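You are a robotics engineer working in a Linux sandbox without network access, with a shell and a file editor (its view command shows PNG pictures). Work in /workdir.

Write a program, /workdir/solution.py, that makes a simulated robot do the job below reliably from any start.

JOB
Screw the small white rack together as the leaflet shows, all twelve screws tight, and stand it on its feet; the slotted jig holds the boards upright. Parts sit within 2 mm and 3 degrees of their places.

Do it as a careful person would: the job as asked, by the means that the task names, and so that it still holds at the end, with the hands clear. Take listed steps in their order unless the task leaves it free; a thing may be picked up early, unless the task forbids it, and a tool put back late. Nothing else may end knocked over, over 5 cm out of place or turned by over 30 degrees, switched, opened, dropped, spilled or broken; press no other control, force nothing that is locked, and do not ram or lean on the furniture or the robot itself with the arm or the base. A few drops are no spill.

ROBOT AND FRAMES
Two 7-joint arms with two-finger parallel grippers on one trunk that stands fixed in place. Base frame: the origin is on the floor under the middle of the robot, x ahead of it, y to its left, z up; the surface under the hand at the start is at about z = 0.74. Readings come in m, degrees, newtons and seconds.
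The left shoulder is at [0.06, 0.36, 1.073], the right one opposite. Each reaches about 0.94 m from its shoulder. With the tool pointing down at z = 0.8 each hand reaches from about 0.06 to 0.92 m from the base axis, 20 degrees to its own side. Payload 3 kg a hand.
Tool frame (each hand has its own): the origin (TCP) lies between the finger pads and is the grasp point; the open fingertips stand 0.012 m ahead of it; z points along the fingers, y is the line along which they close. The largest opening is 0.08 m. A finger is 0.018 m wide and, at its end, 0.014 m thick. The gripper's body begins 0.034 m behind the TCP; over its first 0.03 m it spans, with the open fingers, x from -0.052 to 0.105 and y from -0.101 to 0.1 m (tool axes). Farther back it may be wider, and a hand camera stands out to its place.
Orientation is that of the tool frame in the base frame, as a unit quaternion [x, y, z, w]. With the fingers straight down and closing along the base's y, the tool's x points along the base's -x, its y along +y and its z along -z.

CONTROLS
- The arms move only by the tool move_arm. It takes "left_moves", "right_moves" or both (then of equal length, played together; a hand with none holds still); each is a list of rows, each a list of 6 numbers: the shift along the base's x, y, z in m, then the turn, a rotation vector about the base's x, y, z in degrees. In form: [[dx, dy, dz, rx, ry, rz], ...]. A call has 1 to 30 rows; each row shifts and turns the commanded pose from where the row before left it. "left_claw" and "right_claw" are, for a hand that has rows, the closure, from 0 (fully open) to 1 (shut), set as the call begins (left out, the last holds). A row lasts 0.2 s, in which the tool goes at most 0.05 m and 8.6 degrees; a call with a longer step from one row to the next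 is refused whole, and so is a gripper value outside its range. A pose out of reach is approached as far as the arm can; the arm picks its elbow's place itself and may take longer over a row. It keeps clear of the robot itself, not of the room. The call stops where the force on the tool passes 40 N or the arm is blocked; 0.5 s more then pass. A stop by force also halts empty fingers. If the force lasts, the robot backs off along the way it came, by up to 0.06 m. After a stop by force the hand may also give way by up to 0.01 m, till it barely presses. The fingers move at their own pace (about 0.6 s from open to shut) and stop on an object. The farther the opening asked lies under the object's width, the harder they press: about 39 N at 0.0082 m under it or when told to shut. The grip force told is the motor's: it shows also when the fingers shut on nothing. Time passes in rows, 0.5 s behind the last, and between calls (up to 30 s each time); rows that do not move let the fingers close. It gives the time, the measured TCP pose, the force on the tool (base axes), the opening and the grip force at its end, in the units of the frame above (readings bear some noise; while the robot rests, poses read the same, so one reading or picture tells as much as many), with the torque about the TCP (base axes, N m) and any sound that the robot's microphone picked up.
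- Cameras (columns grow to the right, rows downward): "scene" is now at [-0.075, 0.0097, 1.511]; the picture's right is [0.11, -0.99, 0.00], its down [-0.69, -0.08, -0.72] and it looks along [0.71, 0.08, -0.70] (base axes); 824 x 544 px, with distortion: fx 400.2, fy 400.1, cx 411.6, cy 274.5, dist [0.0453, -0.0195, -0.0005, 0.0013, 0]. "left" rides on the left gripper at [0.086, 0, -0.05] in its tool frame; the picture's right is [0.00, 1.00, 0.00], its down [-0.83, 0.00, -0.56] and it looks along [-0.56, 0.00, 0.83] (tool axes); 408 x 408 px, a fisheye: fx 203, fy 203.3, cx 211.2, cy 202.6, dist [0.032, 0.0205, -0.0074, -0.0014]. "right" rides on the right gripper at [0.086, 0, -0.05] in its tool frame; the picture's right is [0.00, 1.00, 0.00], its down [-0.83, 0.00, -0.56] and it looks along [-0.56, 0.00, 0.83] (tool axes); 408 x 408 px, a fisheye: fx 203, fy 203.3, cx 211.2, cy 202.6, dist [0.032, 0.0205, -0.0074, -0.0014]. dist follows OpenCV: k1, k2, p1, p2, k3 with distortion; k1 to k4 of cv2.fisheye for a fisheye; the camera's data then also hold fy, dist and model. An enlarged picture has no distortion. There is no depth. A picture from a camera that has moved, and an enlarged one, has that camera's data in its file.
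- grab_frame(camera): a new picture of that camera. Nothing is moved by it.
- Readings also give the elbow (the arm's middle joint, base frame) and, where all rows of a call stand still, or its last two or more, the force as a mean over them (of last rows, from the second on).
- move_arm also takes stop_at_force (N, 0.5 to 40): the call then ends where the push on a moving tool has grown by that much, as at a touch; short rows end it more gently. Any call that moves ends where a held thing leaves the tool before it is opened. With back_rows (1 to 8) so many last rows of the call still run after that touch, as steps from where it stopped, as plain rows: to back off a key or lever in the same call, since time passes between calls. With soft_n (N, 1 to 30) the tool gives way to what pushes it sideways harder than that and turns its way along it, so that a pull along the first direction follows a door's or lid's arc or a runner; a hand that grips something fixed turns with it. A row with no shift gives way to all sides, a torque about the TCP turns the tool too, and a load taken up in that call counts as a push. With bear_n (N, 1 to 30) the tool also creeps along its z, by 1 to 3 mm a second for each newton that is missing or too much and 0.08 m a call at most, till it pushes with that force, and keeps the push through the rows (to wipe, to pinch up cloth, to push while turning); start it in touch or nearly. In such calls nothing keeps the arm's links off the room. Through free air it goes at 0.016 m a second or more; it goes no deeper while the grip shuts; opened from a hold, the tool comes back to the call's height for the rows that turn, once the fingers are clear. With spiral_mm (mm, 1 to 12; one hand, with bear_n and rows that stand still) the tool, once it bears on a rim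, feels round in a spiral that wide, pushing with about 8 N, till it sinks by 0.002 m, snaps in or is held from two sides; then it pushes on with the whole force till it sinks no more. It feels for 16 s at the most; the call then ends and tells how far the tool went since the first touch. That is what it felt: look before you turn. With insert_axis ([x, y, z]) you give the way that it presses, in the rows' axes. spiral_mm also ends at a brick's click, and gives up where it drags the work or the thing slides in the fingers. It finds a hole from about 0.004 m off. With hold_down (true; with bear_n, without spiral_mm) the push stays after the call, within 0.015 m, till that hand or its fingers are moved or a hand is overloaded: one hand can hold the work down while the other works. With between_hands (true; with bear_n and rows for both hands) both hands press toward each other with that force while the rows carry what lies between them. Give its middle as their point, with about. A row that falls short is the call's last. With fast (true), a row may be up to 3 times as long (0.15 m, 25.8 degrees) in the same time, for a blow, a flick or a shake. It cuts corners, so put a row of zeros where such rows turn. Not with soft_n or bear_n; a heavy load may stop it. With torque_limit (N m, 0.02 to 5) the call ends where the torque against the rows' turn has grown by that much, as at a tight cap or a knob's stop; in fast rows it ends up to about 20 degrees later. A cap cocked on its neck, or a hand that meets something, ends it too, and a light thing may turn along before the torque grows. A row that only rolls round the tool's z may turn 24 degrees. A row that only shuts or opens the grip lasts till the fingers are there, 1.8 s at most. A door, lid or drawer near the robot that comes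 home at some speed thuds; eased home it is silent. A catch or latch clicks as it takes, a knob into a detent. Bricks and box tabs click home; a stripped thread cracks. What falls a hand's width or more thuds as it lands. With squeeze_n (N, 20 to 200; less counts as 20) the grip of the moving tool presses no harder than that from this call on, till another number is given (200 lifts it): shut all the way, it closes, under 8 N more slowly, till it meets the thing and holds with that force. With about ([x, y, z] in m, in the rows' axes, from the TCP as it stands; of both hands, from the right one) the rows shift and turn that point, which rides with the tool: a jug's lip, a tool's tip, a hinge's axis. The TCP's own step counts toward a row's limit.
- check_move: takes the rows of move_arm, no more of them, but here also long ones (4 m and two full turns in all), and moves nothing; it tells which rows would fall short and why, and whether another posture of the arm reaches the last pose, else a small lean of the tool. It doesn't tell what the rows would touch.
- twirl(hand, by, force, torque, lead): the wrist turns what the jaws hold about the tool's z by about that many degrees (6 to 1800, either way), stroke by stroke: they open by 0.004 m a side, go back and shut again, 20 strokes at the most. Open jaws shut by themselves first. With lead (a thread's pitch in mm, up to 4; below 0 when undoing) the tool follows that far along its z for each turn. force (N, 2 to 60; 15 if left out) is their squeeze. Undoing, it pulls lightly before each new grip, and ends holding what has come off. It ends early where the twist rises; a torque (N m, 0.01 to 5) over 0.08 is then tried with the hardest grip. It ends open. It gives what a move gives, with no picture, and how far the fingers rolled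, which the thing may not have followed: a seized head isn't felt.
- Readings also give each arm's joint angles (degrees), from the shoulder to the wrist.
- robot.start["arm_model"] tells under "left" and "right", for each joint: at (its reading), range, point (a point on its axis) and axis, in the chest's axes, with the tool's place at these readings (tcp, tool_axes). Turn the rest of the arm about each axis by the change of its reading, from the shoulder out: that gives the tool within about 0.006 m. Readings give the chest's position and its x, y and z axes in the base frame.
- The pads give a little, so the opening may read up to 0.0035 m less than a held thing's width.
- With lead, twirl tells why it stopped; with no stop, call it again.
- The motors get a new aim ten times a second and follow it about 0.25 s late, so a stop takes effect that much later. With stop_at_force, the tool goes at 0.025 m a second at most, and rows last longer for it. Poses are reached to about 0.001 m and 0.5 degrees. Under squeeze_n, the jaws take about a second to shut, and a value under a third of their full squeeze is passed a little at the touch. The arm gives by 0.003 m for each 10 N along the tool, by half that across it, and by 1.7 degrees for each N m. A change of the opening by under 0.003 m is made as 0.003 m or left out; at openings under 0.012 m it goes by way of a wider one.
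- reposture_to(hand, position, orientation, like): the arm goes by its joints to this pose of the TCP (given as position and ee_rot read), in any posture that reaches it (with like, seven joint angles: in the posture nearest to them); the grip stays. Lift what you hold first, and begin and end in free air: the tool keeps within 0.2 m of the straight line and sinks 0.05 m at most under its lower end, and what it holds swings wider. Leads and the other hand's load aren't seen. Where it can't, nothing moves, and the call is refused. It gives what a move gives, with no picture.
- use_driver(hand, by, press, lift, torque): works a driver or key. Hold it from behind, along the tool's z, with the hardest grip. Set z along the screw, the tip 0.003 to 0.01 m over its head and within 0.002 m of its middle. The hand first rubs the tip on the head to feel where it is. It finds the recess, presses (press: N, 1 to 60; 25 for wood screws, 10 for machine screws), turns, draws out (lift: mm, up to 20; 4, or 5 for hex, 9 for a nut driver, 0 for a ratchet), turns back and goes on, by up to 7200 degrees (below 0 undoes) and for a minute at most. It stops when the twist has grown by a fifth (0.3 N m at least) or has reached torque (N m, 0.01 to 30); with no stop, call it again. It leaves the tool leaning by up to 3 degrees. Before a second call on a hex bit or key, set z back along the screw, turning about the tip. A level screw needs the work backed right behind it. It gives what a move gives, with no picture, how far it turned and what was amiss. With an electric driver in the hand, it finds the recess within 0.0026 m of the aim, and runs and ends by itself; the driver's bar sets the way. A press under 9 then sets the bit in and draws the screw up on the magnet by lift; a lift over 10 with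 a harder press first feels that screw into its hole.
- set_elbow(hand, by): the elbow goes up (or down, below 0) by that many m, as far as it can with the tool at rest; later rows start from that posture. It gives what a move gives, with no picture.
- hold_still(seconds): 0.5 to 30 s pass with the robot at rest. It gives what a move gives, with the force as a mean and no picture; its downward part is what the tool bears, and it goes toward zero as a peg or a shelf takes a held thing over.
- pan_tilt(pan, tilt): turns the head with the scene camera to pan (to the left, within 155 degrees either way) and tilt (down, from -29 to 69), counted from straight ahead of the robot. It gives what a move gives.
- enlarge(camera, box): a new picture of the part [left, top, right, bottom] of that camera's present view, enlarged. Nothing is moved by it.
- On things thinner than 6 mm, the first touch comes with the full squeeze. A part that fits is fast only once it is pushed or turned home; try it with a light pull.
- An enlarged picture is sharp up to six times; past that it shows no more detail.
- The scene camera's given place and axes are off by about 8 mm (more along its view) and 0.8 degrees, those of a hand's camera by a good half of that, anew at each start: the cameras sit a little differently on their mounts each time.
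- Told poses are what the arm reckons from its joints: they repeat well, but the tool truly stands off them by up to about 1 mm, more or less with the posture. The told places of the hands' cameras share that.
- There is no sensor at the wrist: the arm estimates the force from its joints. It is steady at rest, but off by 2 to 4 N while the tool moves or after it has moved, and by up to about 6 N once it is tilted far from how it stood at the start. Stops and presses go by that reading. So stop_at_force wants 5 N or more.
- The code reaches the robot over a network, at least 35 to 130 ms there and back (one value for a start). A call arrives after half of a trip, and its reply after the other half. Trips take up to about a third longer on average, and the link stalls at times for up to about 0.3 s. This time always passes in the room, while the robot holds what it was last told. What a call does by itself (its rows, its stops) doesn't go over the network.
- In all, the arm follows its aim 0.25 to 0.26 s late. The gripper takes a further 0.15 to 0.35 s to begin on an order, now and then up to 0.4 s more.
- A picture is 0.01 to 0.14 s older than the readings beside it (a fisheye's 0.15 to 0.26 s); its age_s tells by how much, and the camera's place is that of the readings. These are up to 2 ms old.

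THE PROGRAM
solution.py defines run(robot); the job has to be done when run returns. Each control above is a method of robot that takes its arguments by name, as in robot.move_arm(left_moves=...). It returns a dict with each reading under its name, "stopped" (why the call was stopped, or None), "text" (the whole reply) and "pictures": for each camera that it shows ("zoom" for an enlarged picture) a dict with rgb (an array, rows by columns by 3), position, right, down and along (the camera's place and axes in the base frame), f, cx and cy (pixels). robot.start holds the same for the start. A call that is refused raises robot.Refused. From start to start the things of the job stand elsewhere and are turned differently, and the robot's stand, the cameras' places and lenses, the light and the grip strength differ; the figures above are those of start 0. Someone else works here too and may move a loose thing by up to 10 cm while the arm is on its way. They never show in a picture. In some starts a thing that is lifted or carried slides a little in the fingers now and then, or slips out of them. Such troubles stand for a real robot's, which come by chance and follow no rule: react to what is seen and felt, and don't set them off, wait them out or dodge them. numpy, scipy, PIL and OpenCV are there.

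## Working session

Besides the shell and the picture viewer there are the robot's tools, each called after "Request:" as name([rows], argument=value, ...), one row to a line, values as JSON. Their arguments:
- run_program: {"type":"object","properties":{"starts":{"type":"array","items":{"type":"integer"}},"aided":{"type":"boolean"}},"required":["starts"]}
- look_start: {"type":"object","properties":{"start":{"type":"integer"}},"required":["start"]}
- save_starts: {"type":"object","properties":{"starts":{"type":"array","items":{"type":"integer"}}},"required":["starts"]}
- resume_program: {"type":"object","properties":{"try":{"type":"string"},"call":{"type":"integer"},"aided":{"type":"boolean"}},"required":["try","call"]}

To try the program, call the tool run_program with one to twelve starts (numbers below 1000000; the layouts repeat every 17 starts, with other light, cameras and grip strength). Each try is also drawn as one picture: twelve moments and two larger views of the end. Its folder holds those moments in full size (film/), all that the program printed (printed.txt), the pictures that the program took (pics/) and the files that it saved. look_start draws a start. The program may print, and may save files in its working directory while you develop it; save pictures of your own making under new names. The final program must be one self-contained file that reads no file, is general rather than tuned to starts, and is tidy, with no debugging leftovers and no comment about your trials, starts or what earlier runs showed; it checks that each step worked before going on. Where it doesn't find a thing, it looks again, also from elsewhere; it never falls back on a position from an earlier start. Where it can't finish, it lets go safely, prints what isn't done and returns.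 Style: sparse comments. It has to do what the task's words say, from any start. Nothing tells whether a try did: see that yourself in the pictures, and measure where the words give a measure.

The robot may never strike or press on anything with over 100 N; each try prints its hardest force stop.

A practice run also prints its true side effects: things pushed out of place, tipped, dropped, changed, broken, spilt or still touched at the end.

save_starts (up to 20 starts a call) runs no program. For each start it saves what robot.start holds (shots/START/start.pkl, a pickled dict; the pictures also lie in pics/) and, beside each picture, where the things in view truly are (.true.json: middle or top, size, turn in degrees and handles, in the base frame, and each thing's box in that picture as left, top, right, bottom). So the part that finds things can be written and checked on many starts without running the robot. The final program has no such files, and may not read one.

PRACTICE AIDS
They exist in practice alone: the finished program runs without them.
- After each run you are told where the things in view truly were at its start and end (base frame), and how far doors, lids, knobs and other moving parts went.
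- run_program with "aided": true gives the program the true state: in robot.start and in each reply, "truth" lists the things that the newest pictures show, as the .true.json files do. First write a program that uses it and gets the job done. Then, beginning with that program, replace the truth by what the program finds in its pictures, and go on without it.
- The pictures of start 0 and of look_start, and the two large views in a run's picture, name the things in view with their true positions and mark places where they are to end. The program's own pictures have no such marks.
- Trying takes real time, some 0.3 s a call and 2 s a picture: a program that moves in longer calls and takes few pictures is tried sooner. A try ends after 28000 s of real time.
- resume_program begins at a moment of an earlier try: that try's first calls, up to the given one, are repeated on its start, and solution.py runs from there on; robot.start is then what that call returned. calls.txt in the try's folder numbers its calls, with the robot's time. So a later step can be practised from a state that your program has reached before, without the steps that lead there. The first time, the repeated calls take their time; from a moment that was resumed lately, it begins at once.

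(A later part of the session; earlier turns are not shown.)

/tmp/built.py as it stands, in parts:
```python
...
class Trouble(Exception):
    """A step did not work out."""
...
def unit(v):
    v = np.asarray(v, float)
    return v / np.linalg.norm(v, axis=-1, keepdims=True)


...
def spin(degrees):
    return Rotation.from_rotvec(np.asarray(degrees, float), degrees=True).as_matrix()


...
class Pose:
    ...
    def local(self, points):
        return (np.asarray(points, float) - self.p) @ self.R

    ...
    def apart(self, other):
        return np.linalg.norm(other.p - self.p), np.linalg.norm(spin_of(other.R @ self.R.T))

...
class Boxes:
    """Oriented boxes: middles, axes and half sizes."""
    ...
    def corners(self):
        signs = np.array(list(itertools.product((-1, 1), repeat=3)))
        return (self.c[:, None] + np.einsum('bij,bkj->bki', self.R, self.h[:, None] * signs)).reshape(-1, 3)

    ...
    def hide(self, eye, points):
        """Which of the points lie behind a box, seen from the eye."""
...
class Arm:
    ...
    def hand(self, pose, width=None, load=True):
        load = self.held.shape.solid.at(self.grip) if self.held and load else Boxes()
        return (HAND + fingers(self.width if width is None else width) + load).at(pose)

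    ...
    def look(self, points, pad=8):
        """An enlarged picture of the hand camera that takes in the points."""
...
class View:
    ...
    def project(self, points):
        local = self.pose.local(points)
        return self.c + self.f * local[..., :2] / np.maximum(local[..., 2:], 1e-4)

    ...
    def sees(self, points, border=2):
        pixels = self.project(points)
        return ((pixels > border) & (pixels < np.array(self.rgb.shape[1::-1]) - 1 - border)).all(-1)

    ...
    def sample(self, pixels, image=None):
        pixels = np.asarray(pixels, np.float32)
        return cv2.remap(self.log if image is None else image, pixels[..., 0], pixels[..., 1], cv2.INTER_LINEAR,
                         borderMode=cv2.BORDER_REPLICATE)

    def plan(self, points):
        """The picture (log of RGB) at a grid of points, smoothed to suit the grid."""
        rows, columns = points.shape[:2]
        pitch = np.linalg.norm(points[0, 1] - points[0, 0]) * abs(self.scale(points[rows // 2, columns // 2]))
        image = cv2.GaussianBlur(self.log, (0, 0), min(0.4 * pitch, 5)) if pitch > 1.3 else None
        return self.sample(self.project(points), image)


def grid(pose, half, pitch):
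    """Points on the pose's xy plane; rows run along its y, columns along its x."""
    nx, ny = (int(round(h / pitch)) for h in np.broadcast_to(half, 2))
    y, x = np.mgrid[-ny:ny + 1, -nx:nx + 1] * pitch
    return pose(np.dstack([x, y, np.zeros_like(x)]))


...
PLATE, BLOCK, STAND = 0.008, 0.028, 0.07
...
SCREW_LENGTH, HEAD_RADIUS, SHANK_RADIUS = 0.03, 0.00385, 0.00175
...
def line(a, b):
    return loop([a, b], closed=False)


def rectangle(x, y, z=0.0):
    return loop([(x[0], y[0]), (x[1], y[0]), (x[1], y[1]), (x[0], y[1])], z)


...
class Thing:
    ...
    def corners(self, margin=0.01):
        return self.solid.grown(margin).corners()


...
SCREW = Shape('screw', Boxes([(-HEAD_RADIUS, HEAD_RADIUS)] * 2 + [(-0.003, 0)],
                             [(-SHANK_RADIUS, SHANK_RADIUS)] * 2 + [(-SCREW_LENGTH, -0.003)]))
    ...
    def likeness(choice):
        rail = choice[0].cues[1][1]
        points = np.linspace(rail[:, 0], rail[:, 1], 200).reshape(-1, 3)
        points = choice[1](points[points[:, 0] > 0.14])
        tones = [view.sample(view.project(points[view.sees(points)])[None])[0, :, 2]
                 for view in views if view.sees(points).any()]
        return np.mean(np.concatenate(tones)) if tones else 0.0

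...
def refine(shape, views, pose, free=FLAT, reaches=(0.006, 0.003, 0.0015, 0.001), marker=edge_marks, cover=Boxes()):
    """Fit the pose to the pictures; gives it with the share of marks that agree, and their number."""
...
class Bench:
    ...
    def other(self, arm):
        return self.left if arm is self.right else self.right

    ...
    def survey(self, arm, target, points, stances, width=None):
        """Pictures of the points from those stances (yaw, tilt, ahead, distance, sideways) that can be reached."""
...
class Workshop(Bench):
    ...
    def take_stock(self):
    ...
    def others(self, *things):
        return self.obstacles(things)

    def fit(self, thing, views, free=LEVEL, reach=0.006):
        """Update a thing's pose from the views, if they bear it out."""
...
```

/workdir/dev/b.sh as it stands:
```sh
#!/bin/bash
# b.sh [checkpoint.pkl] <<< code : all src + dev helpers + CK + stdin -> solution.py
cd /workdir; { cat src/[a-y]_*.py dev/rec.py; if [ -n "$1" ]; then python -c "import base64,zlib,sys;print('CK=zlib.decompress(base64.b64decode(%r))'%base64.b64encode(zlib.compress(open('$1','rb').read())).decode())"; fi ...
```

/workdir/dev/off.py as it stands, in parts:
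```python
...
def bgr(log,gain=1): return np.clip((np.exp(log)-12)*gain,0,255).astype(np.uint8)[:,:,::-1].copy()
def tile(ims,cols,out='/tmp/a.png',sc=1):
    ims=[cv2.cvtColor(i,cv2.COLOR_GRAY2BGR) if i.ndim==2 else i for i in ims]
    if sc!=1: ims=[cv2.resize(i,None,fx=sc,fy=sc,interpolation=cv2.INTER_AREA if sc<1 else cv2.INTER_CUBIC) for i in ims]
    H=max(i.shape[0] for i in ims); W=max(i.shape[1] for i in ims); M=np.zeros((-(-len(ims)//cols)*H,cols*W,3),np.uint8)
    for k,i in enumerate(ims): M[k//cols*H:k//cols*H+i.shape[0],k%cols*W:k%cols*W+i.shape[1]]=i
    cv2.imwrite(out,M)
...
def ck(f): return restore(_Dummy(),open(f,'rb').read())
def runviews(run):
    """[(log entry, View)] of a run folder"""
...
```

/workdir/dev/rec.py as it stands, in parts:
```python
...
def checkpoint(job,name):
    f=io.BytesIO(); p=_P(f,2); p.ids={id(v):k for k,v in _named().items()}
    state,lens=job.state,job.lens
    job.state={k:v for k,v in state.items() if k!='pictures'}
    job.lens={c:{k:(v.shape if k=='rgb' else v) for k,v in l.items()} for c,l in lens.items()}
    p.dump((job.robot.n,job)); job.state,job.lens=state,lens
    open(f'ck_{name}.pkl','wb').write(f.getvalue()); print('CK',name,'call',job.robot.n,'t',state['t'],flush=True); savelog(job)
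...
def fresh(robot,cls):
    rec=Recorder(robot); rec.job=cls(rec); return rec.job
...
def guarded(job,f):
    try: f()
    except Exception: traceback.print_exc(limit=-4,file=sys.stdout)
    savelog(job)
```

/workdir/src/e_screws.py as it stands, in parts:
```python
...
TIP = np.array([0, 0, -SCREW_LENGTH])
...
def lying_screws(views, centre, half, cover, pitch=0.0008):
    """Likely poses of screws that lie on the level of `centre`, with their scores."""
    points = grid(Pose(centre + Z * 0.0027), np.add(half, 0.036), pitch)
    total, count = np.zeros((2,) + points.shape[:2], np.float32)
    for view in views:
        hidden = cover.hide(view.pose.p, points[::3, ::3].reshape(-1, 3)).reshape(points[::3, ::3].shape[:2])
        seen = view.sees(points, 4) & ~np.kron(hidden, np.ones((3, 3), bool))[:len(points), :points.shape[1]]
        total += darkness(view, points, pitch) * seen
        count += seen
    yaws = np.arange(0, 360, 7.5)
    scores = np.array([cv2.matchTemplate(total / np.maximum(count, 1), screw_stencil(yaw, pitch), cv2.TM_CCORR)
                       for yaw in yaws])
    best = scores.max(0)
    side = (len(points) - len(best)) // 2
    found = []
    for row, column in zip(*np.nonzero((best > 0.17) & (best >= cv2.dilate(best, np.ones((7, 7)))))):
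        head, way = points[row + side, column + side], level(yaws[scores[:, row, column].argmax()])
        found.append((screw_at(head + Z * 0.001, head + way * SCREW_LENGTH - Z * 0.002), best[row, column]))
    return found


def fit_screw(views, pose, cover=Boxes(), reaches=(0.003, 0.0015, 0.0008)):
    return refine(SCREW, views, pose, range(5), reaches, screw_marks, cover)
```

View /tmp/a.png

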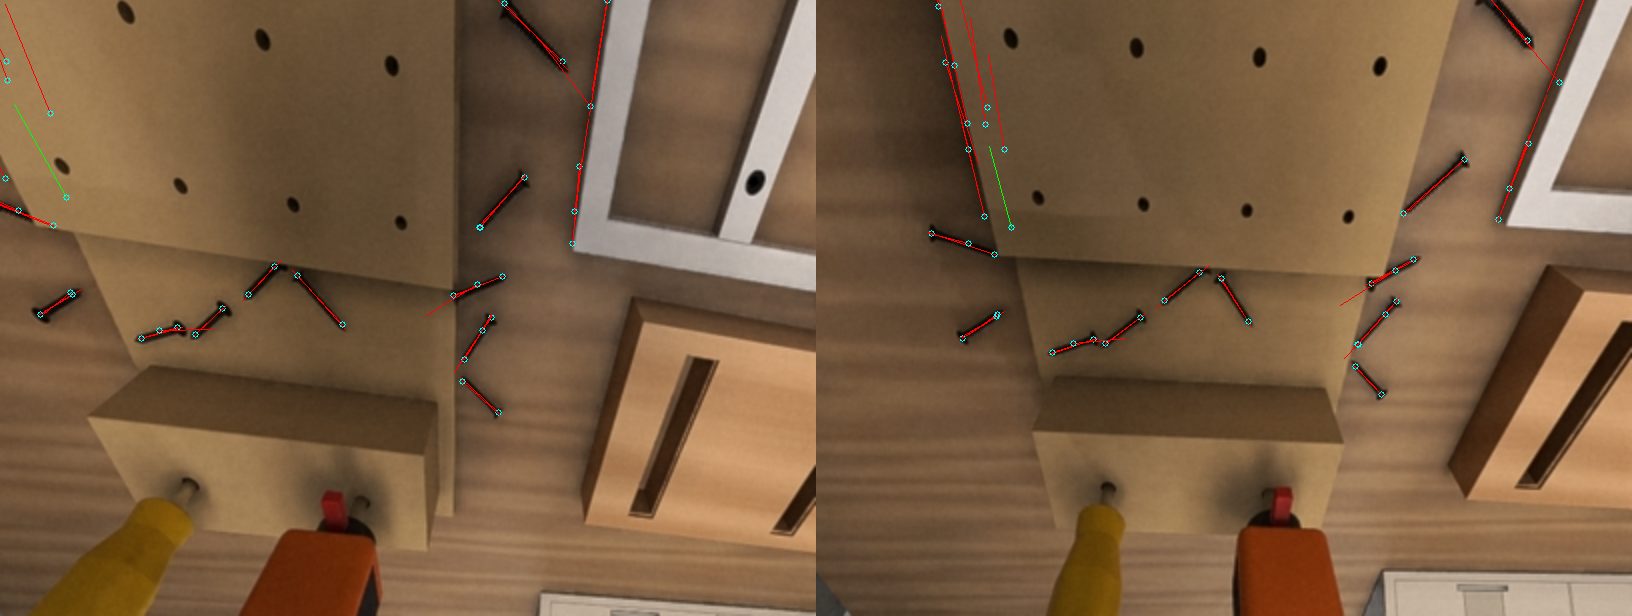

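```bash
cd /workdir && python - <<'EOF'
s=open('src/e_screws.py').read()
a=s.index('def fit_screw')
s=s[:a]+'''def likeness(views, pose, cover=Boxes()):
    """How much darker than their surroundings the parts of a screw at this pose are, from 0 to 1."""
    total, count = np.zeros((2, 10))
    for view in views:
        eye = unit(pose.local(view.pose.p))
        side, slant = unit(np.cross(Z, eye) + 1e-9), max(np.sqrt(1 - eye[2] ** 2), 0.3)
        pairs = [(sign * side * inner - Z * depth, sign * side * outer - Z * depth) for sign in (-1, 1)
                 for depth, inner, outer in ((0.0007, 0.0027, 0.0055), (0.009, 0, 0.0034), (0.016, 0, 0.0034), (0.024, 0, 0.003))]
        pairs += [(-Z * 0.001, Z * (HEAD_RADIUS * abs(eye[2]) + 0.002) / slant), (TIP + Z * 0.004, TIP - Z * 0.003 / slant)]
        points = pose(np.array(pairs))
        seen = (view.sees(points) & ~cover.hide(view.pose.p, points[:, 0])[:, None]).all(1)
        tones = view.sample(view.project(points)).mean(2)
        total += np.clip((tones[:, 1] - tones[:, 0]) / 0.45, 0, 1) * seen
        count += seen
    weight = np.array([2, 1, 1, 1, 2, 1, 1, 1, 2, 2])
    return (total / np.maximum(count, 1)) @ weight / weight.sum()


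def fit_screw(views, pose, cover=Boxes(), reaches=(0.003, 0.0015, 0.0008)):
    """The pose that fits the views best, with its likeness."""
    near = [view for view in views if view.sees(pose(TIP / 2))]
    fitted = refine(SCREW, near, pose, range(5), reaches, screw_marks, cover)[0]
    return fitted, likeness(near, fitted, cover) * (fitted.apart(pose)[0] < 0.012)


def distinct_screws(views, guesses, cover):
    """The guesses that the views bear out, each screw once."""
    fits = sorted((fit_screw(views, pose, cover) for pose in guesses), key=lambda fit: -fit[1])
    found = []
    for pose, score in fits:
        spine = pose(np.linspace(0, TIP, 11))
        if score > 0.62 and all((np.linalg.norm(spine[:, None] - other(np.linspace(0, TIP, 31)), axis=2).min(1)
                                 < 0.003).mean() < 0.5 for other, _ in found):
            found.append((pose, score))
    return found
'''
s=s.replace('(best > 0.17)','(best > 0.25)')
open('src/e_screws.py','w').write(s)
EOF
cat > src/i_screws.py <<'EOF'


# ---------------------------------------------------------------- handling screws

def tiles(arm, pose, half, size=0.19):
    """Close pictures that cover a rectangle."""
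    xs, ys = (np.linspace(-h, h, 1 + int(np.ceil(2 * h / size))) for h in half)
    return [arm.look(pose(rectangle(x, y)[:, 0]), 6) for x in zip(xs, xs[1:]) for y in zip(ys, ys[1:])]


class Fitter(Joiner):
    """Finds the screws and puts them into holes."""

    def scan_holder(self):
        arm, holder = self.right, self.holder
        views = []
        for ahead, sideways in ((-0.03, 0.12), (0.02, 0), (-0.03, -0.12)):
            target = holder.pose([ahead, sideways, 0])
            self.survey(arm, target, holder.corners(), [(0, 15, -1, 0.31, 0)])
            views += tiles(arm, holder.pose @ Pose(-X * 0.025), (0.19, 0.18))
        if not self.fit(holder, views, reach=0.008):
            raise Trouble('the screw holder is not where it was')
        return views

    def count_screws(self, views):
        holder = self.holder.pose
        cover = self.others() + self.right.hand(self.right.told)
        guesses = [pose for level, half in ((0, (0.22, 0.18)), (PLATE, (0.15, 0.1)), (BLOCK, (0.15, 0.1)))
                   for pose, _ in lying_screws(views, holder.p + Z * level, half, self.others())]
        return distinct_screws(views, guesses, self.others())
EOF
dev/b.sh <<'EOF'
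def run(robot):
    j=fresh(robot,Fitter); j.note=lambda *a:None
    def go():
        j.take_stock(); del j.note; print(round(j.table,4),round(j.table_front,3),[(t.shape.name[:6],*t.pose.p[:2].round(3).tolist(),round(t.pose.yaw)) for t in j.things[:4]+j.things[6:7]])
        checkpoint(j,'stock'); j.robot.tag='scan'; V=j.scan_holder(); checkpoint(j,'scan')
    guarded(j,go)
EOF
```

```text
(no output)
```

Request:
run_program(starts=[17,20,23,24,25,28], aided=true)

```text
start 17: the program ran to its end; ended at 84 s after 77 calls; force stops 0; side effects: none; picture: runs/022_start17/film.png
truly, at the start (base frame, m): small ladder frame middle [0.645, 0.1, 0.747], turned -90.0 degrees; small shelf board middle [0.732, 0.559, 0.795], turned 3.0 degrees; small shelf board middle [0.735, 0.509, 0.795], turned 3.0 degrees; small shelf board middle [0.738, 0.459, 0.795], turned 3.0 degrees; small ladder frame middle [0.725, 0.346, 0.765], turned 174.0 degrees; black screw middle [0.774, -0.093, 0.743], turned -80.0 degrees; black screw middle [0.665, -0.085, 0.743], turned -32.0 degrees; black screw middle [0.772, -0.134, 0.751], turned 16.0 degrees; black screw middle [0.711, -0.084, 0.743], turned -89.0 degrees; black screw middle [0.659, -0.268, 0.763], turned -90.0 degrees; black screw middle [0.75, -0.104, 0.747], turned 134.0 degrees; black screw middle [0.743, -0.274, 0.751], turned 36.0 degrees; shelf board insert middle [0.74, 0.434, 0.755], turned -87.0 degrees; slotted jig middle [0.81, 0.103, 0.76], turned -85.0 degrees; screw holder middle [0.73, -0.2, 0.775], turned -90.0 degrees; cross screwdriver middle [0.824, -0.245, 0.843], turned -90.0 degrees
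truly, at the end (base frame, m): small ladder frame middle [0.646, 0.1, 0.747], turned -90.0 degrees; small shelf board middle [0.732, 0.559, 0.795], turned 3.0 degrees; small shelf board middle [0.735, 0.509, 0.795], turned 3.0 degrees; small shelf board middle [0.738, 0.459, 0.795], turned 3.0 degrees; small ladder frame middle [0.725, 0.346, 0.765], turned 174.0 degrees; black screw middle [0.666, -0.31, 0.743], turned -44.0 degrees; black screw middle [0.739, -0.224, 0.751], turned 44.0 degrees; black screw middle [0.774, -0.24, 0.751], turned -126.0 degrees; black screw middle [0.774, -0.093, 0.743], turned -80.0 degrees; black screw middle [0.665, -0.085, 0.743], turned -32.0 degrees; black screw middle [0.772, -0.134, 0.751], turned 16.0 degrees; black screw middle [0.711, -0.084, 0.743], turned -89.0 degrees; black screw middle [0.659, -0.268, 0.763], turned -90.0 degrees; black screw middle [0.75, -0.104, 0.747], turned 134.0 degrees; black screw middle [0.743, -0.274, 0.751], turned 36.0 degrees; black screw middle [0.745, -0.19, 0.751], turned 116.0 degrees
truly, parts that move: desk fan speed dial turns from 0 (shut) to 120 (open) degrees: 0 at the start, 0 to 0 on the way, 0 at the end; desk fan vanes turns from 0 (shut) to 180 (open) degrees: 0 at the start, 0 to 0 on the way, 0 at the end; way bar (green end pushed in: it drives in; red: o slides from -5 (shut) to 5 (open) mm: 5 at the start, 5 to 5 on the way, 5 at the end; electric cross screwdriver shaft turns from 0 (shut) to 360 (open) degrees: -0.1 at the start, -0.1 to -0.1 on the way, -0.1 at the end
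0.7407 0.535 [('first ', 0.647, 0.12, -90), ('second', 0.76, 0.348, 175), ('jig', 0.812, 0.104, 5), ('holder', 0.732, -0.198, 1), ('board', 0.738, 0.508, 3)]
CK stock call 59 t 73.2
  84.0 fit holder True 1020 0.66 [ 0.7296 -0.2012  0.7392] [0.   0.   0.04]
CK scan call 77 t 84.0

start 20: the program ran to its end; ended at 77 s after 75 calls; force stops 0; side effects: none; picture: runs/022_start20/film.png
truly, at the start (base frame, m): small ladder frame middle [0.645, -0.05, 0.747], turned -90.0 degrees; small shelf board middle [0.717, 0.403, 0.795], turned 0.0 degrees; small shelf board middle [0.717, 0.353, 0.795], turned 0.0 degrees; small shelf board middle [0.717, 0.303, 0.795], turned 0.0 degrees; small ladder frame middle [0.716, 0.196, 0.765], turned 0.0 degrees; electric cross screwdriver middle [0.822, -0.306, 0.901], turned -90.0 degrees; cross screwdriver middle [0.824, -0.395, 0.843], turned -90.0 degrees; way bar (green end pushed in: it drives in; red: o middle [0.817, -0.306, 0.85], slid to 0.005 (shut -0.005, open 0.005); screw holder middle [0.73, -0.35, 0.775], turned -90.0 degrees; electric cross screwdriver shaft middle [0.823, -0.305, 0.797], turned to -0.1 degrees (shut 0.0, open 360.0); shelf board insert middle [0.717, 0.278, 0.755], turned -90.0 degrees; slotted jig middle [0.797, -0.038, 0.76], turned -90.0 degrees
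truly, at the end (base frame, m): small ladder frame middle [0.646, -0.05, 0.747], turned -90.0 degrees; small shelf board middle [0.717, 0.403, 0.795], turned 0.0 degrees; small shelf board middle [0.717, 0.353, 0.795], turned 0.0 degrees; small shelf board middle [0.717, 0.303, 0.795], turned 0.0 degrees; small ladder frame middle [0.716, 0.196, 0.765], turned 0.0 degrees; black screw middle [0.61, -0.232, 0.743], turned -180.0 degrees; black screw middle [0.743, -0.395, 0.751], turned -28.0 degrees; black screw middle [0.75, -0.271, 0.75], turned 155.0 degrees; black screw middle [0.605, -0.467, 0.743], turned -171.0 degrees; black screw middle [0.826, -0.242, 0.743], turned -140.0 degrees; black screw middle [0.713, -0.234, 0.743], turned 173.0 degrees; black screw middle [0.655, -0.466, 0.743], turned -137.0 degrees; black screw middle [0.772, -0.446, 0.748], turned -91.0 degrees; black screw middle [0.742, -0.307, 0.751], turned -137.0 degrees; black screw middle [0.728, -0.468, 0.743], turned 7.0 degrees; black screw middle [0.77, -0.349, 0.751], turned -167.0 degrees
truly, parts that move: way bar (green end pushed in: it drives in; red: o slides from -5 (shut) to 5 (open) mm: 5 at the start, 5 to 5 on the way, 5 at the end; electric cross screwdriver shaft turns from 0 (shut) to 360 (open) degrees: -0.1 at the start, -0.1 to -0.1 on the way, -0.1 at the end
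0.7405 0.535 [('first ', 0.646, -0.032, -90), ('second', 0.712, 0.196, -1), ('jig', 0.798, -0.042, -1), ('holder', 0.73, -0.354, -1), ('board', 0.722, 0.35, -1)]
CK stock call 57 t 67.5
  76.8 fit holder True 1445 0.63 [ 0.7292 -0.351   0.7388] [ 0.    0.   -0.25]
CK scan call 75 t 76.8

start 23: the program ran to its end; ended at 82 s after 77 calls; force stops 0; side effects: none; picture: runs/022_start23/film.png
truly, at the start (base frame, m): small ladder frame middle [0.672, 0.048, 0.747], turned -90.0 degrees; small shelf board middle [0.767, 0.519, 0.795], turned 4.0 degrees; small shelf board middle [0.771, 0.47, 0.795], turned 4.0 degrees; small shelf board middle [0.774, 0.42, 0.795], turned 4.0 degrees; small ladder frame middle [0.781, 0.313, 0.765], turned 4.0 degrees; black screw middle [0.627, -0.35, 0.743], turned 177.0 degrees; electric cross screwdriver middle [0.872, -0.206, 0.901], turned -90.0 degrees; cross screwdriver middle [0.874, -0.295, 0.843], turned -90.0 degrees; way bar (green end pushed in: it drives in; red: o middle [0.867, -0.206, 0.85], slid to 0.005 (shut -0.005, open 0.005); slotted jig middle [0.851, 0.052, 0.76], turned -86.0 degrees; screw holder middle [0.78, -0.25, 0.775], turned -90.0 degrees; shelf board insert middle [0.775, 0.395, 0.755], turned -86.0 degrees
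truly, at the end (base frame, m): small ladder frame middle [0.672, 0.048, 0.747], turned -90.0 degrees; small shelf board middle [0.767, 0.519, 0.795], turned 4.0 degrees; small shelf board middle [0.771, 0.47, 0.795], turned 4.0 degrees; small shelf board middle [0.774, 0.42, 0.795], turned 4.0 degrees; small ladder frame middle [0.781, 0.313, 0.765], turned 4.0 degrees; black screw middle [0.807, -0.178, 0.751], turned 28.0 degrees; black screw middle [0.627, -0.35, 0.743], turned 177.0 degrees; black screw middle [0.704, -0.143, 0.743], turned -97.0 degrees; black screw middle [0.738, -0.146, 0.743], turned -163.0 degrees; black screw middle [0.806, -0.311, 0.751], turned -161.0 degrees; black screw middle [0.811, -0.214, 0.751], turned -123.0 degrees; black screw middle [0.811, -0.258, 0.751], turned -98.0 degrees; black screw middle [0.709, -0.317, 0.763], turned -90.0 degrees; black screw middle [0.755, -0.182, 0.763], turned -90.0 degrees; black screw middle [0.779, -0.364, 0.743], turned -119.0 degrees; black screw middle [0.788, -0.14, 0.743], turned -33.0 degrees
truly, parts that move: way bar (green end pushed in: it drives in; red: o slides from -5 (shut) to 5 (open) mm: 5 at the start, 5 to 5 on the way, 5 at the end; desk fan speed dial turns from 0 (shut) to 120 (open) degrees: 0 at the start, 0 to 0 on the way, 0 at the end; electric cross screwdriver shaft turns from 0 (shut) to 360 (open) degrees: -0.1 at the start, -0.1 to -0.1 on the way, -0.1 at the end
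0.7404 0.583 [('first ', 0.672, 0.069, -90), ('second', 0.776, 0.316, 3), ('jig', 0.85, 0.052, 5), ('holder', 0.778, -0.25, -1), ('board', 0.772, 0.47, 3)]
CK stock call 58 t 69.8
  81.4 fit holder True 1289 0.81 [ 0.7803 -0.2499  0.7383] [ 0.   0.  -0.1]
CK scan call 77 t 81.4

start 24: the program ran to its end; ended at 80 s after 75 calls; force stops 0; side effects: none; picture: runs/022_start24/film.png
truly, at the start (base frame, m): small ladder frame middle [0.722, 0.014, 0.747], turned 79.0 degrees; small shelf board middle [0.842, 0.465, 0.795], turned -2.0 degrees; small shelf board middle [0.84, 0.415, 0.795], turned -2.0 degrees; small shelf board middle [0.838, 0.365, 0.795], turned -2.0 degrees; small ladder frame middle [0.876, 0.261, 0.765], turned -177.0 degrees; slotted jig middle [0.89, 0.005, 0.76], turned -89.0 degrees; electric cross screwdriver middle [0.922, -0.256, 0.901], turned -90.0 degrees; screw holder middle [0.83, -0.3, 0.775], turned -90.0 degrees; shelf board insert middle [0.838, 0.34, 0.755], turned -92.0 degrees; way bar (green end pushed in: it drives in; red: o middle [0.917, -0.256, 0.85], slid to 0.005 (shut -0.005, open 0.005); cross screwdriver middle [0.924, -0.345, 0.843], turned -90.0 degrees
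truly, at the end (base frame, m): small ladder frame middle [0.722, 0.014, 0.747], turned 79.0 degrees; small shelf board middle [0.842, 0.465, 0.795], turned -2.0 degrees; small shelf board middle [0.84, 0.415, 0.795], turned -2.0 degrees; small shelf board middle [0.838, 0.365, 0.795], turned -2.0 degrees; small ladder frame middle [0.876, 0.261, 0.765], turned -177.0 degrees; black screw middle [0.87, -0.181, 0.743], turned -123.0 degrees; black screw middle [0.792, -0.189, 0.743], turned 115.0 degrees; black screw middle [0.857, -0.309, 0.751], turned 114.0 degrees; black screw middle [0.866, -0.236, 0.751], turned 138.0 degrees; black screw middle [0.694, -0.417, 0.743], turned -141.0 degrees; black screw middle [0.75, -0.415, 0.743], turned -117.0 degrees; black screw middle [0.81, -0.422, 0.743], turned -121.0 degrees; black screw middle [0.734, -0.407, 0.743], turned 71.0 degrees; black screw middle [0.737, -0.183, 0.743], turned -94.0 degrees; black screw middle [0.839, -0.378, 0.751], turned -166.0 degrees; black screw middle [0.681, -0.185, 0.743], turned -136.0 degrees
truly, parts that move: way bar (green end pushed in: it drives in; red: o slides from -5 (shut) to 5 (open) mm: 5 at the start, 5 to 5 on the way, 5 at the end; desk fan speed dial turns from 0 (shut) to 120 (open) degrees: 0 at the start, 0 to 0 on the way, 0 at the end; electric cross screwdriver shaft turns from 0 (shut) to 360 (open) degrees: -0.1 at the start, -0.1 to -0.1 on the way, -0.1 at the end
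0.7405 0.633 [('first ', 0.718, -0.004, 80), ('second', 0.912, 0.268, -177), ('jig', 0.89, 0.008, 1), ('holder', 0.828, -0.296, 1), ('board', 0.84, 0.416, -1)]
CK stock call 57 t 69.2
  79.3 fit holder True 1088 0.72 [ 0.8306 -0.3001  0.7382] [0.   0.   0.01]
CK scan call 75 t 79.3

start 25: the program ran to its end; ended at 82 s after 77 calls; force stops 0; side effects: none; picture: runs/022_start25/film.png
truly, at the start (base frame, m): small ladder frame middle [0.637, -0.01, 0.747], turned 86.0 degrees; small shelf board middle [0.735, 0.438, 0.795], turned -1.0 degrees; small shelf board middle [0.734, 0.388, 0.795], turned -1.0 degrees; small shelf board middle [0.733, 0.338, 0.795], turned -1.0 degrees; small ladder frame middle [0.731, 0.231, 0.765], turned -1.0 degrees; black screw middle [0.557, -0.261, 0.743], turned 163.0 degrees; black screw middle [0.61, -0.189, 0.743], turned 159.0 degrees; black screw middle [0.586, -0.408, 0.743], turned 67.0 degrees; slotted jig middle [0.804, 0.009, 0.76], turned -86.0 degrees; shelf board insert middle [0.732, 0.313, 0.755], turned -91.0 degrees; electric cross screwdriver middle [0.822, -0.256, 0.901], turned -90.0 degrees; screw holder middle [0.73, -0.3, 0.775], turned -90.0 degrees; cross screwdriver middle [0.824, -0.345, 0.843], turned -90.0 degrees
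truly, at the end (base frame, m): small ladder frame middle [0.607, -0.016, 0.747], turned 86.0 degrees; small shelf board middle [0.735, 0.438, 0.795], turned -1.0 degrees; small shelf board middle [0.734, 0.388, 0.795], turned -1.0 degrees; small shelf board middle [0.733, 0.338, 0.795], turned -1.0 degrees; small ladder frame middle [0.731, 0.231, 0.765], turned -1.0 degrees; black screw middle [0.753, -0.359, 0.751], turned -15.0 degrees; black screw middle [0.759, -0.212, 0.75], turned 12.0 degrees; black screw middle [0.744, -0.331, 0.751], turned -4.0 degrees; black screw middle [0.72, -0.418, 0.743], turned -45.0 degrees; black screw middle [0.557, -0.261, 0.743], turned 163.0 degrees; black screw middle [0.714, -0.188, 0.743], turned -120.0 degrees; black screw middle [0.634, -0.405, 0.743], turned 176.0 degrees; black screw middle [0.61, -0.189, 0.743], turned 159.0 degrees; black screw middle [0.765, -0.286, 0.751], turned 31.0 degrees; black screw middle [0.668, -0.414, 0.743], turned -26.0 degrees; black screw middle [0.586, -0.408, 0.743], turned 67.0 degrees
truly, parts that move: way bar (green end pushed in: it drives in; red: o slides from -5 (shut) to 5 (open) mm: 5 at the start, 5 to 5 on the way, 5 at the end; electric cross screwdriver shaft turns from 0 (shut) to 360 (open) degrees: -0.1 at the start, -0.1 to -0.1 on the way, -0.1 at the end
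0.7399 0.529 [('second', 0.633, -0.031, 86), ('second', 0.722, 0.234, -1), ('jig', 0.802, 0.008, 3), ('holder', 0.726, -0.3, -1), ('board', 0.732, 0.388, -1)]
CK stock call 59 t 71.3
  81.7 fit holder True 1033 0.66 [ 0.7286 -0.2995  0.738 ] [ 0.    0.   -0.08]
CK scan call 77 t 81.7

start 28: the program ran to its end; ended at 83 s after 77 calls; force stops 0; side effects: none; picture: runs/022_start28/film.png
truly, at the start (base frame, m): small ladder frame middle [0.695, 0.0, 0.747], turned -90.0 degrees; small shelf board middle [0.793, 0.453, 0.795], turned -2.0 degrees; small shelf board middle [0.791, 0.403, 0.795], turned -2.0 degrees; small shelf board middle [0.79, 0.353, 0.795], turned -2.0 degrees; small ladder frame middle [0.752, 0.241, 0.764], turned 10.0 degrees; black screw middle [0.637, -0.194, 0.743], turned -97.0 degrees; black screw middle [0.712, -0.185, 0.743], turned -102.0 degrees; electric cross screwdriver middle [0.872, -0.256, 0.901], turned -90.0 degrees; shelf board insert middle [0.789, 0.328, 0.755], turned -92.0 degrees; slotted jig middle [0.855, -0.002, 0.76], turned -94.0 degrees; cross screwdriver middle [0.874, -0.345, 0.843], turned -90.0 degrees; way bar (green end pushed in: it drives in; red: o middle [0.867, -0.256, 0.85], slid to 0.005 (shut -0.005, open 0.005); screw holder middle [0.78, -0.3, 0.775], turned -90.0 degrees; electric cross screwdriver shaft middle [0.873, -0.255, 0.797], turned to -0.1 degrees (shut 0.0, open 360.0)
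truly, at the end (base frame, m): small ladder frame middle [0.695, 0.0, 0.747], turned -90.0 degrees; small shelf board middle [0.793, 0.453, 0.795], turned -2.0 degrees; small shelf board middle [0.791, 0.403, 0.795], turned -2.0 degrees; small shelf board middle [0.79, 0.353, 0.795], turned -2.0 degrees; small ladder frame middle [0.752, 0.241, 0.764], turned 10.0 degrees; black screw middle [0.799, -0.367, 0.751], turned -155.0 degrees; black screw middle [0.812, -0.3, 0.751], turned -134.0 degrees; black screw middle [0.67, -0.413, 0.743], turned 107.0 degrees; black screw middle [0.637, -0.194, 0.743], turned -97.0 degrees; black screw middle [0.709, -0.233, 0.763], turned -88.0 degrees; black screw middle [0.766, -0.194, 0.743], turned -110.0 degrees; black screw middle [0.735, -0.416, 0.743], turned 26.0 degrees; black screw middle [0.795, -0.225, 0.751], turned 97.0 degrees; black screw middle [0.824, -0.199, 0.743], turned -90.0 degrees; black screw middle [0.712, -0.185, 0.743], turned -102.0 degrees; black screw middle [0.815, -0.251, 0.751], turned -121.0 degrees
truly, parts that move: way bar (green end pushed in: it drives in; red: o slides from -5 (shut) to 5 (open) mm: 5 at the start, 5 to 5 on the way, 5 at the end; electric cross screwdriver shaft turns from 0 (shut) to 360 (open) degrees: -0.1 at the start, -0.1 to -0.1 on the way, -0.1 at the end; desk fan speed dial turns from 0 (shut) to 120 (open) degrees: 0 at the start, 0 to 0 on the way, 0 at the end
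0.7405 0.583 [('first ', 0.696, 0.021, -90), ('first ', 0.74, 0.24, 9), ('jig', 0.856, 0.0, -3), ('holder', 0.78, -0.298, -1), ('board', 0.792, 0.404, -1)]
CK stock call 58 t 70.5
  82.2 fit holder True 1042 0.68 [ 0.7803 -0.3004  0.7389] [ 0.    0.   -0.08]
CK scan call 77 t 82.2
```

```bash
cd /workdir && cat > /tmp/t.py <<'EOF'
exec(open('/workdir/dev/off.py').read())
ims=[]
for s in (17,20,23,24,25,28):
    run=f'runs/022_start{s}'; j=ck(run+'/ck_scan.pkl'); RV=[(l,v) for l,v in runviews(run) if l['tag']=='scan']; V=[v for l,v in RV]
    T={tuple(t['centre']):t for l,v in RV for t in l['truth'] if t['name']=='black screw'}
    t=time.time(); F=j.count_screws(V); t=time.time()-t
    C=np.array(list(T)); out=[]
    for p,sc in F:
        d=p(TIP/2)-C; k=np.linalg.norm(d,axis=1).argmin(); out.append('%.2f/%.1f'%(sc,np.linalg.norm(d[k])*1e3))
    miss=[(c,T[c]['tilt']) for c in T if min(np.linalg.norm(p(TIP/2)-c) for p,_ in F)>.004]
    print(s,len(T),len(F),round(t,1),' '.join(out),miss)
    G=grid(j.holder.pose@Pose((-.02,0,.006),spin(Z*90)@spin(X*180)),(.17,.19),.0008)[::-1]
    acc=np.zeros(G.shape); n=np.zeros(G.shape[:2])
    for v in V[6:10]: m=v.sees(G); acc+=v.plan(G)*m[...,None]; n+=m
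    im=bgr(acc/np.maximum(n,1)[...,None]+1e-9,1.5)
    for p,sc in F:
        px=[np.unravel_index(np.linalg.norm((G-q)[...,:2],axis=2).argmin(),G.shape[:2])[::-1] for q in (p.p,p(TIP))]
        cv2.line(im,tuple(map(int,px[0])),tuple(map(int,px[1])),(0,255,0),1); cv2.circle(im,tuple(map(int,px[0])),2,(255,255,0))
    ims.append(im)
tile(ims,3)
EOF
python /tmp/t.py
```

```text
17 11 11 7.2 0.98/1.9 0.98/1.1 0.97/1.8 0.96/0.8 0.96/1.8 0.95/2.0 0.93/1.0 0.92/0.8 0.92/1.3 0.76/0.8 0.68/40.8 [((0.659, -0.268, 0.763), 2)]
20 12 12 7.8 0.99/1.9 0.99/0.8 0.99/1.6 0.98/1.5 0.97/1.1 0.97/1.6 0.95/0.8 0.94/1.3 0.93/1.1 0.91/2.6 0.84/1.9 0.65/24.7 [((0.713, -0.234, 0.743), 86)]
23 12 14 8.3 1.00/0.9 1.00/1.3 1.00/1.2 1.00/1.1 1.00/0.6 1.00/0.7 1.00/0.6 0.99/1.2 0.94/1.4 0.88/0.7 0.78/2.9 0.72/40.4 0.69/42.9 0.67/15.8 [((0.709, -0.317, 0.763), 2), ((0.755, -0.182, 0.763), 1)]
24 12 14 7.8 1.00/1.2 1.00/0.6 0.99/1.0 0.99/0.7 0.99/0.7 0.97/0.8 0.95/0.7 0.95/1.8 0.85/1.3 0.82/1.3 0.70/3.9 0.65/1.4 0.63/35.2 0.62/30.0 []
25 12 13 7.8 1.00/2.1 1.00/2.0 1.00/1.7 1.00/2.3 1.00/1.9 1.00/1.6 1.00/1.9 0.99/1.8 0.98/2.0 0.98/2.1 0.86/10.3 0.71/3.2 0.64/4.8 [((0.634, -0.405, 0.743), 86)]
28 12 14 7.7 1.00/1.5 0.99/1.7 0.99/1.7 0.99/1.0 0.99/1.4 0.99/2.4 0.98/0.9 0.98/0.9 0.97/1.0 0.96/1.4 0.96/1.2 0.65/3.1 0.64/26.4 0.62/39.0 [((0.709, -0.233, 0.763), 2)]
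```

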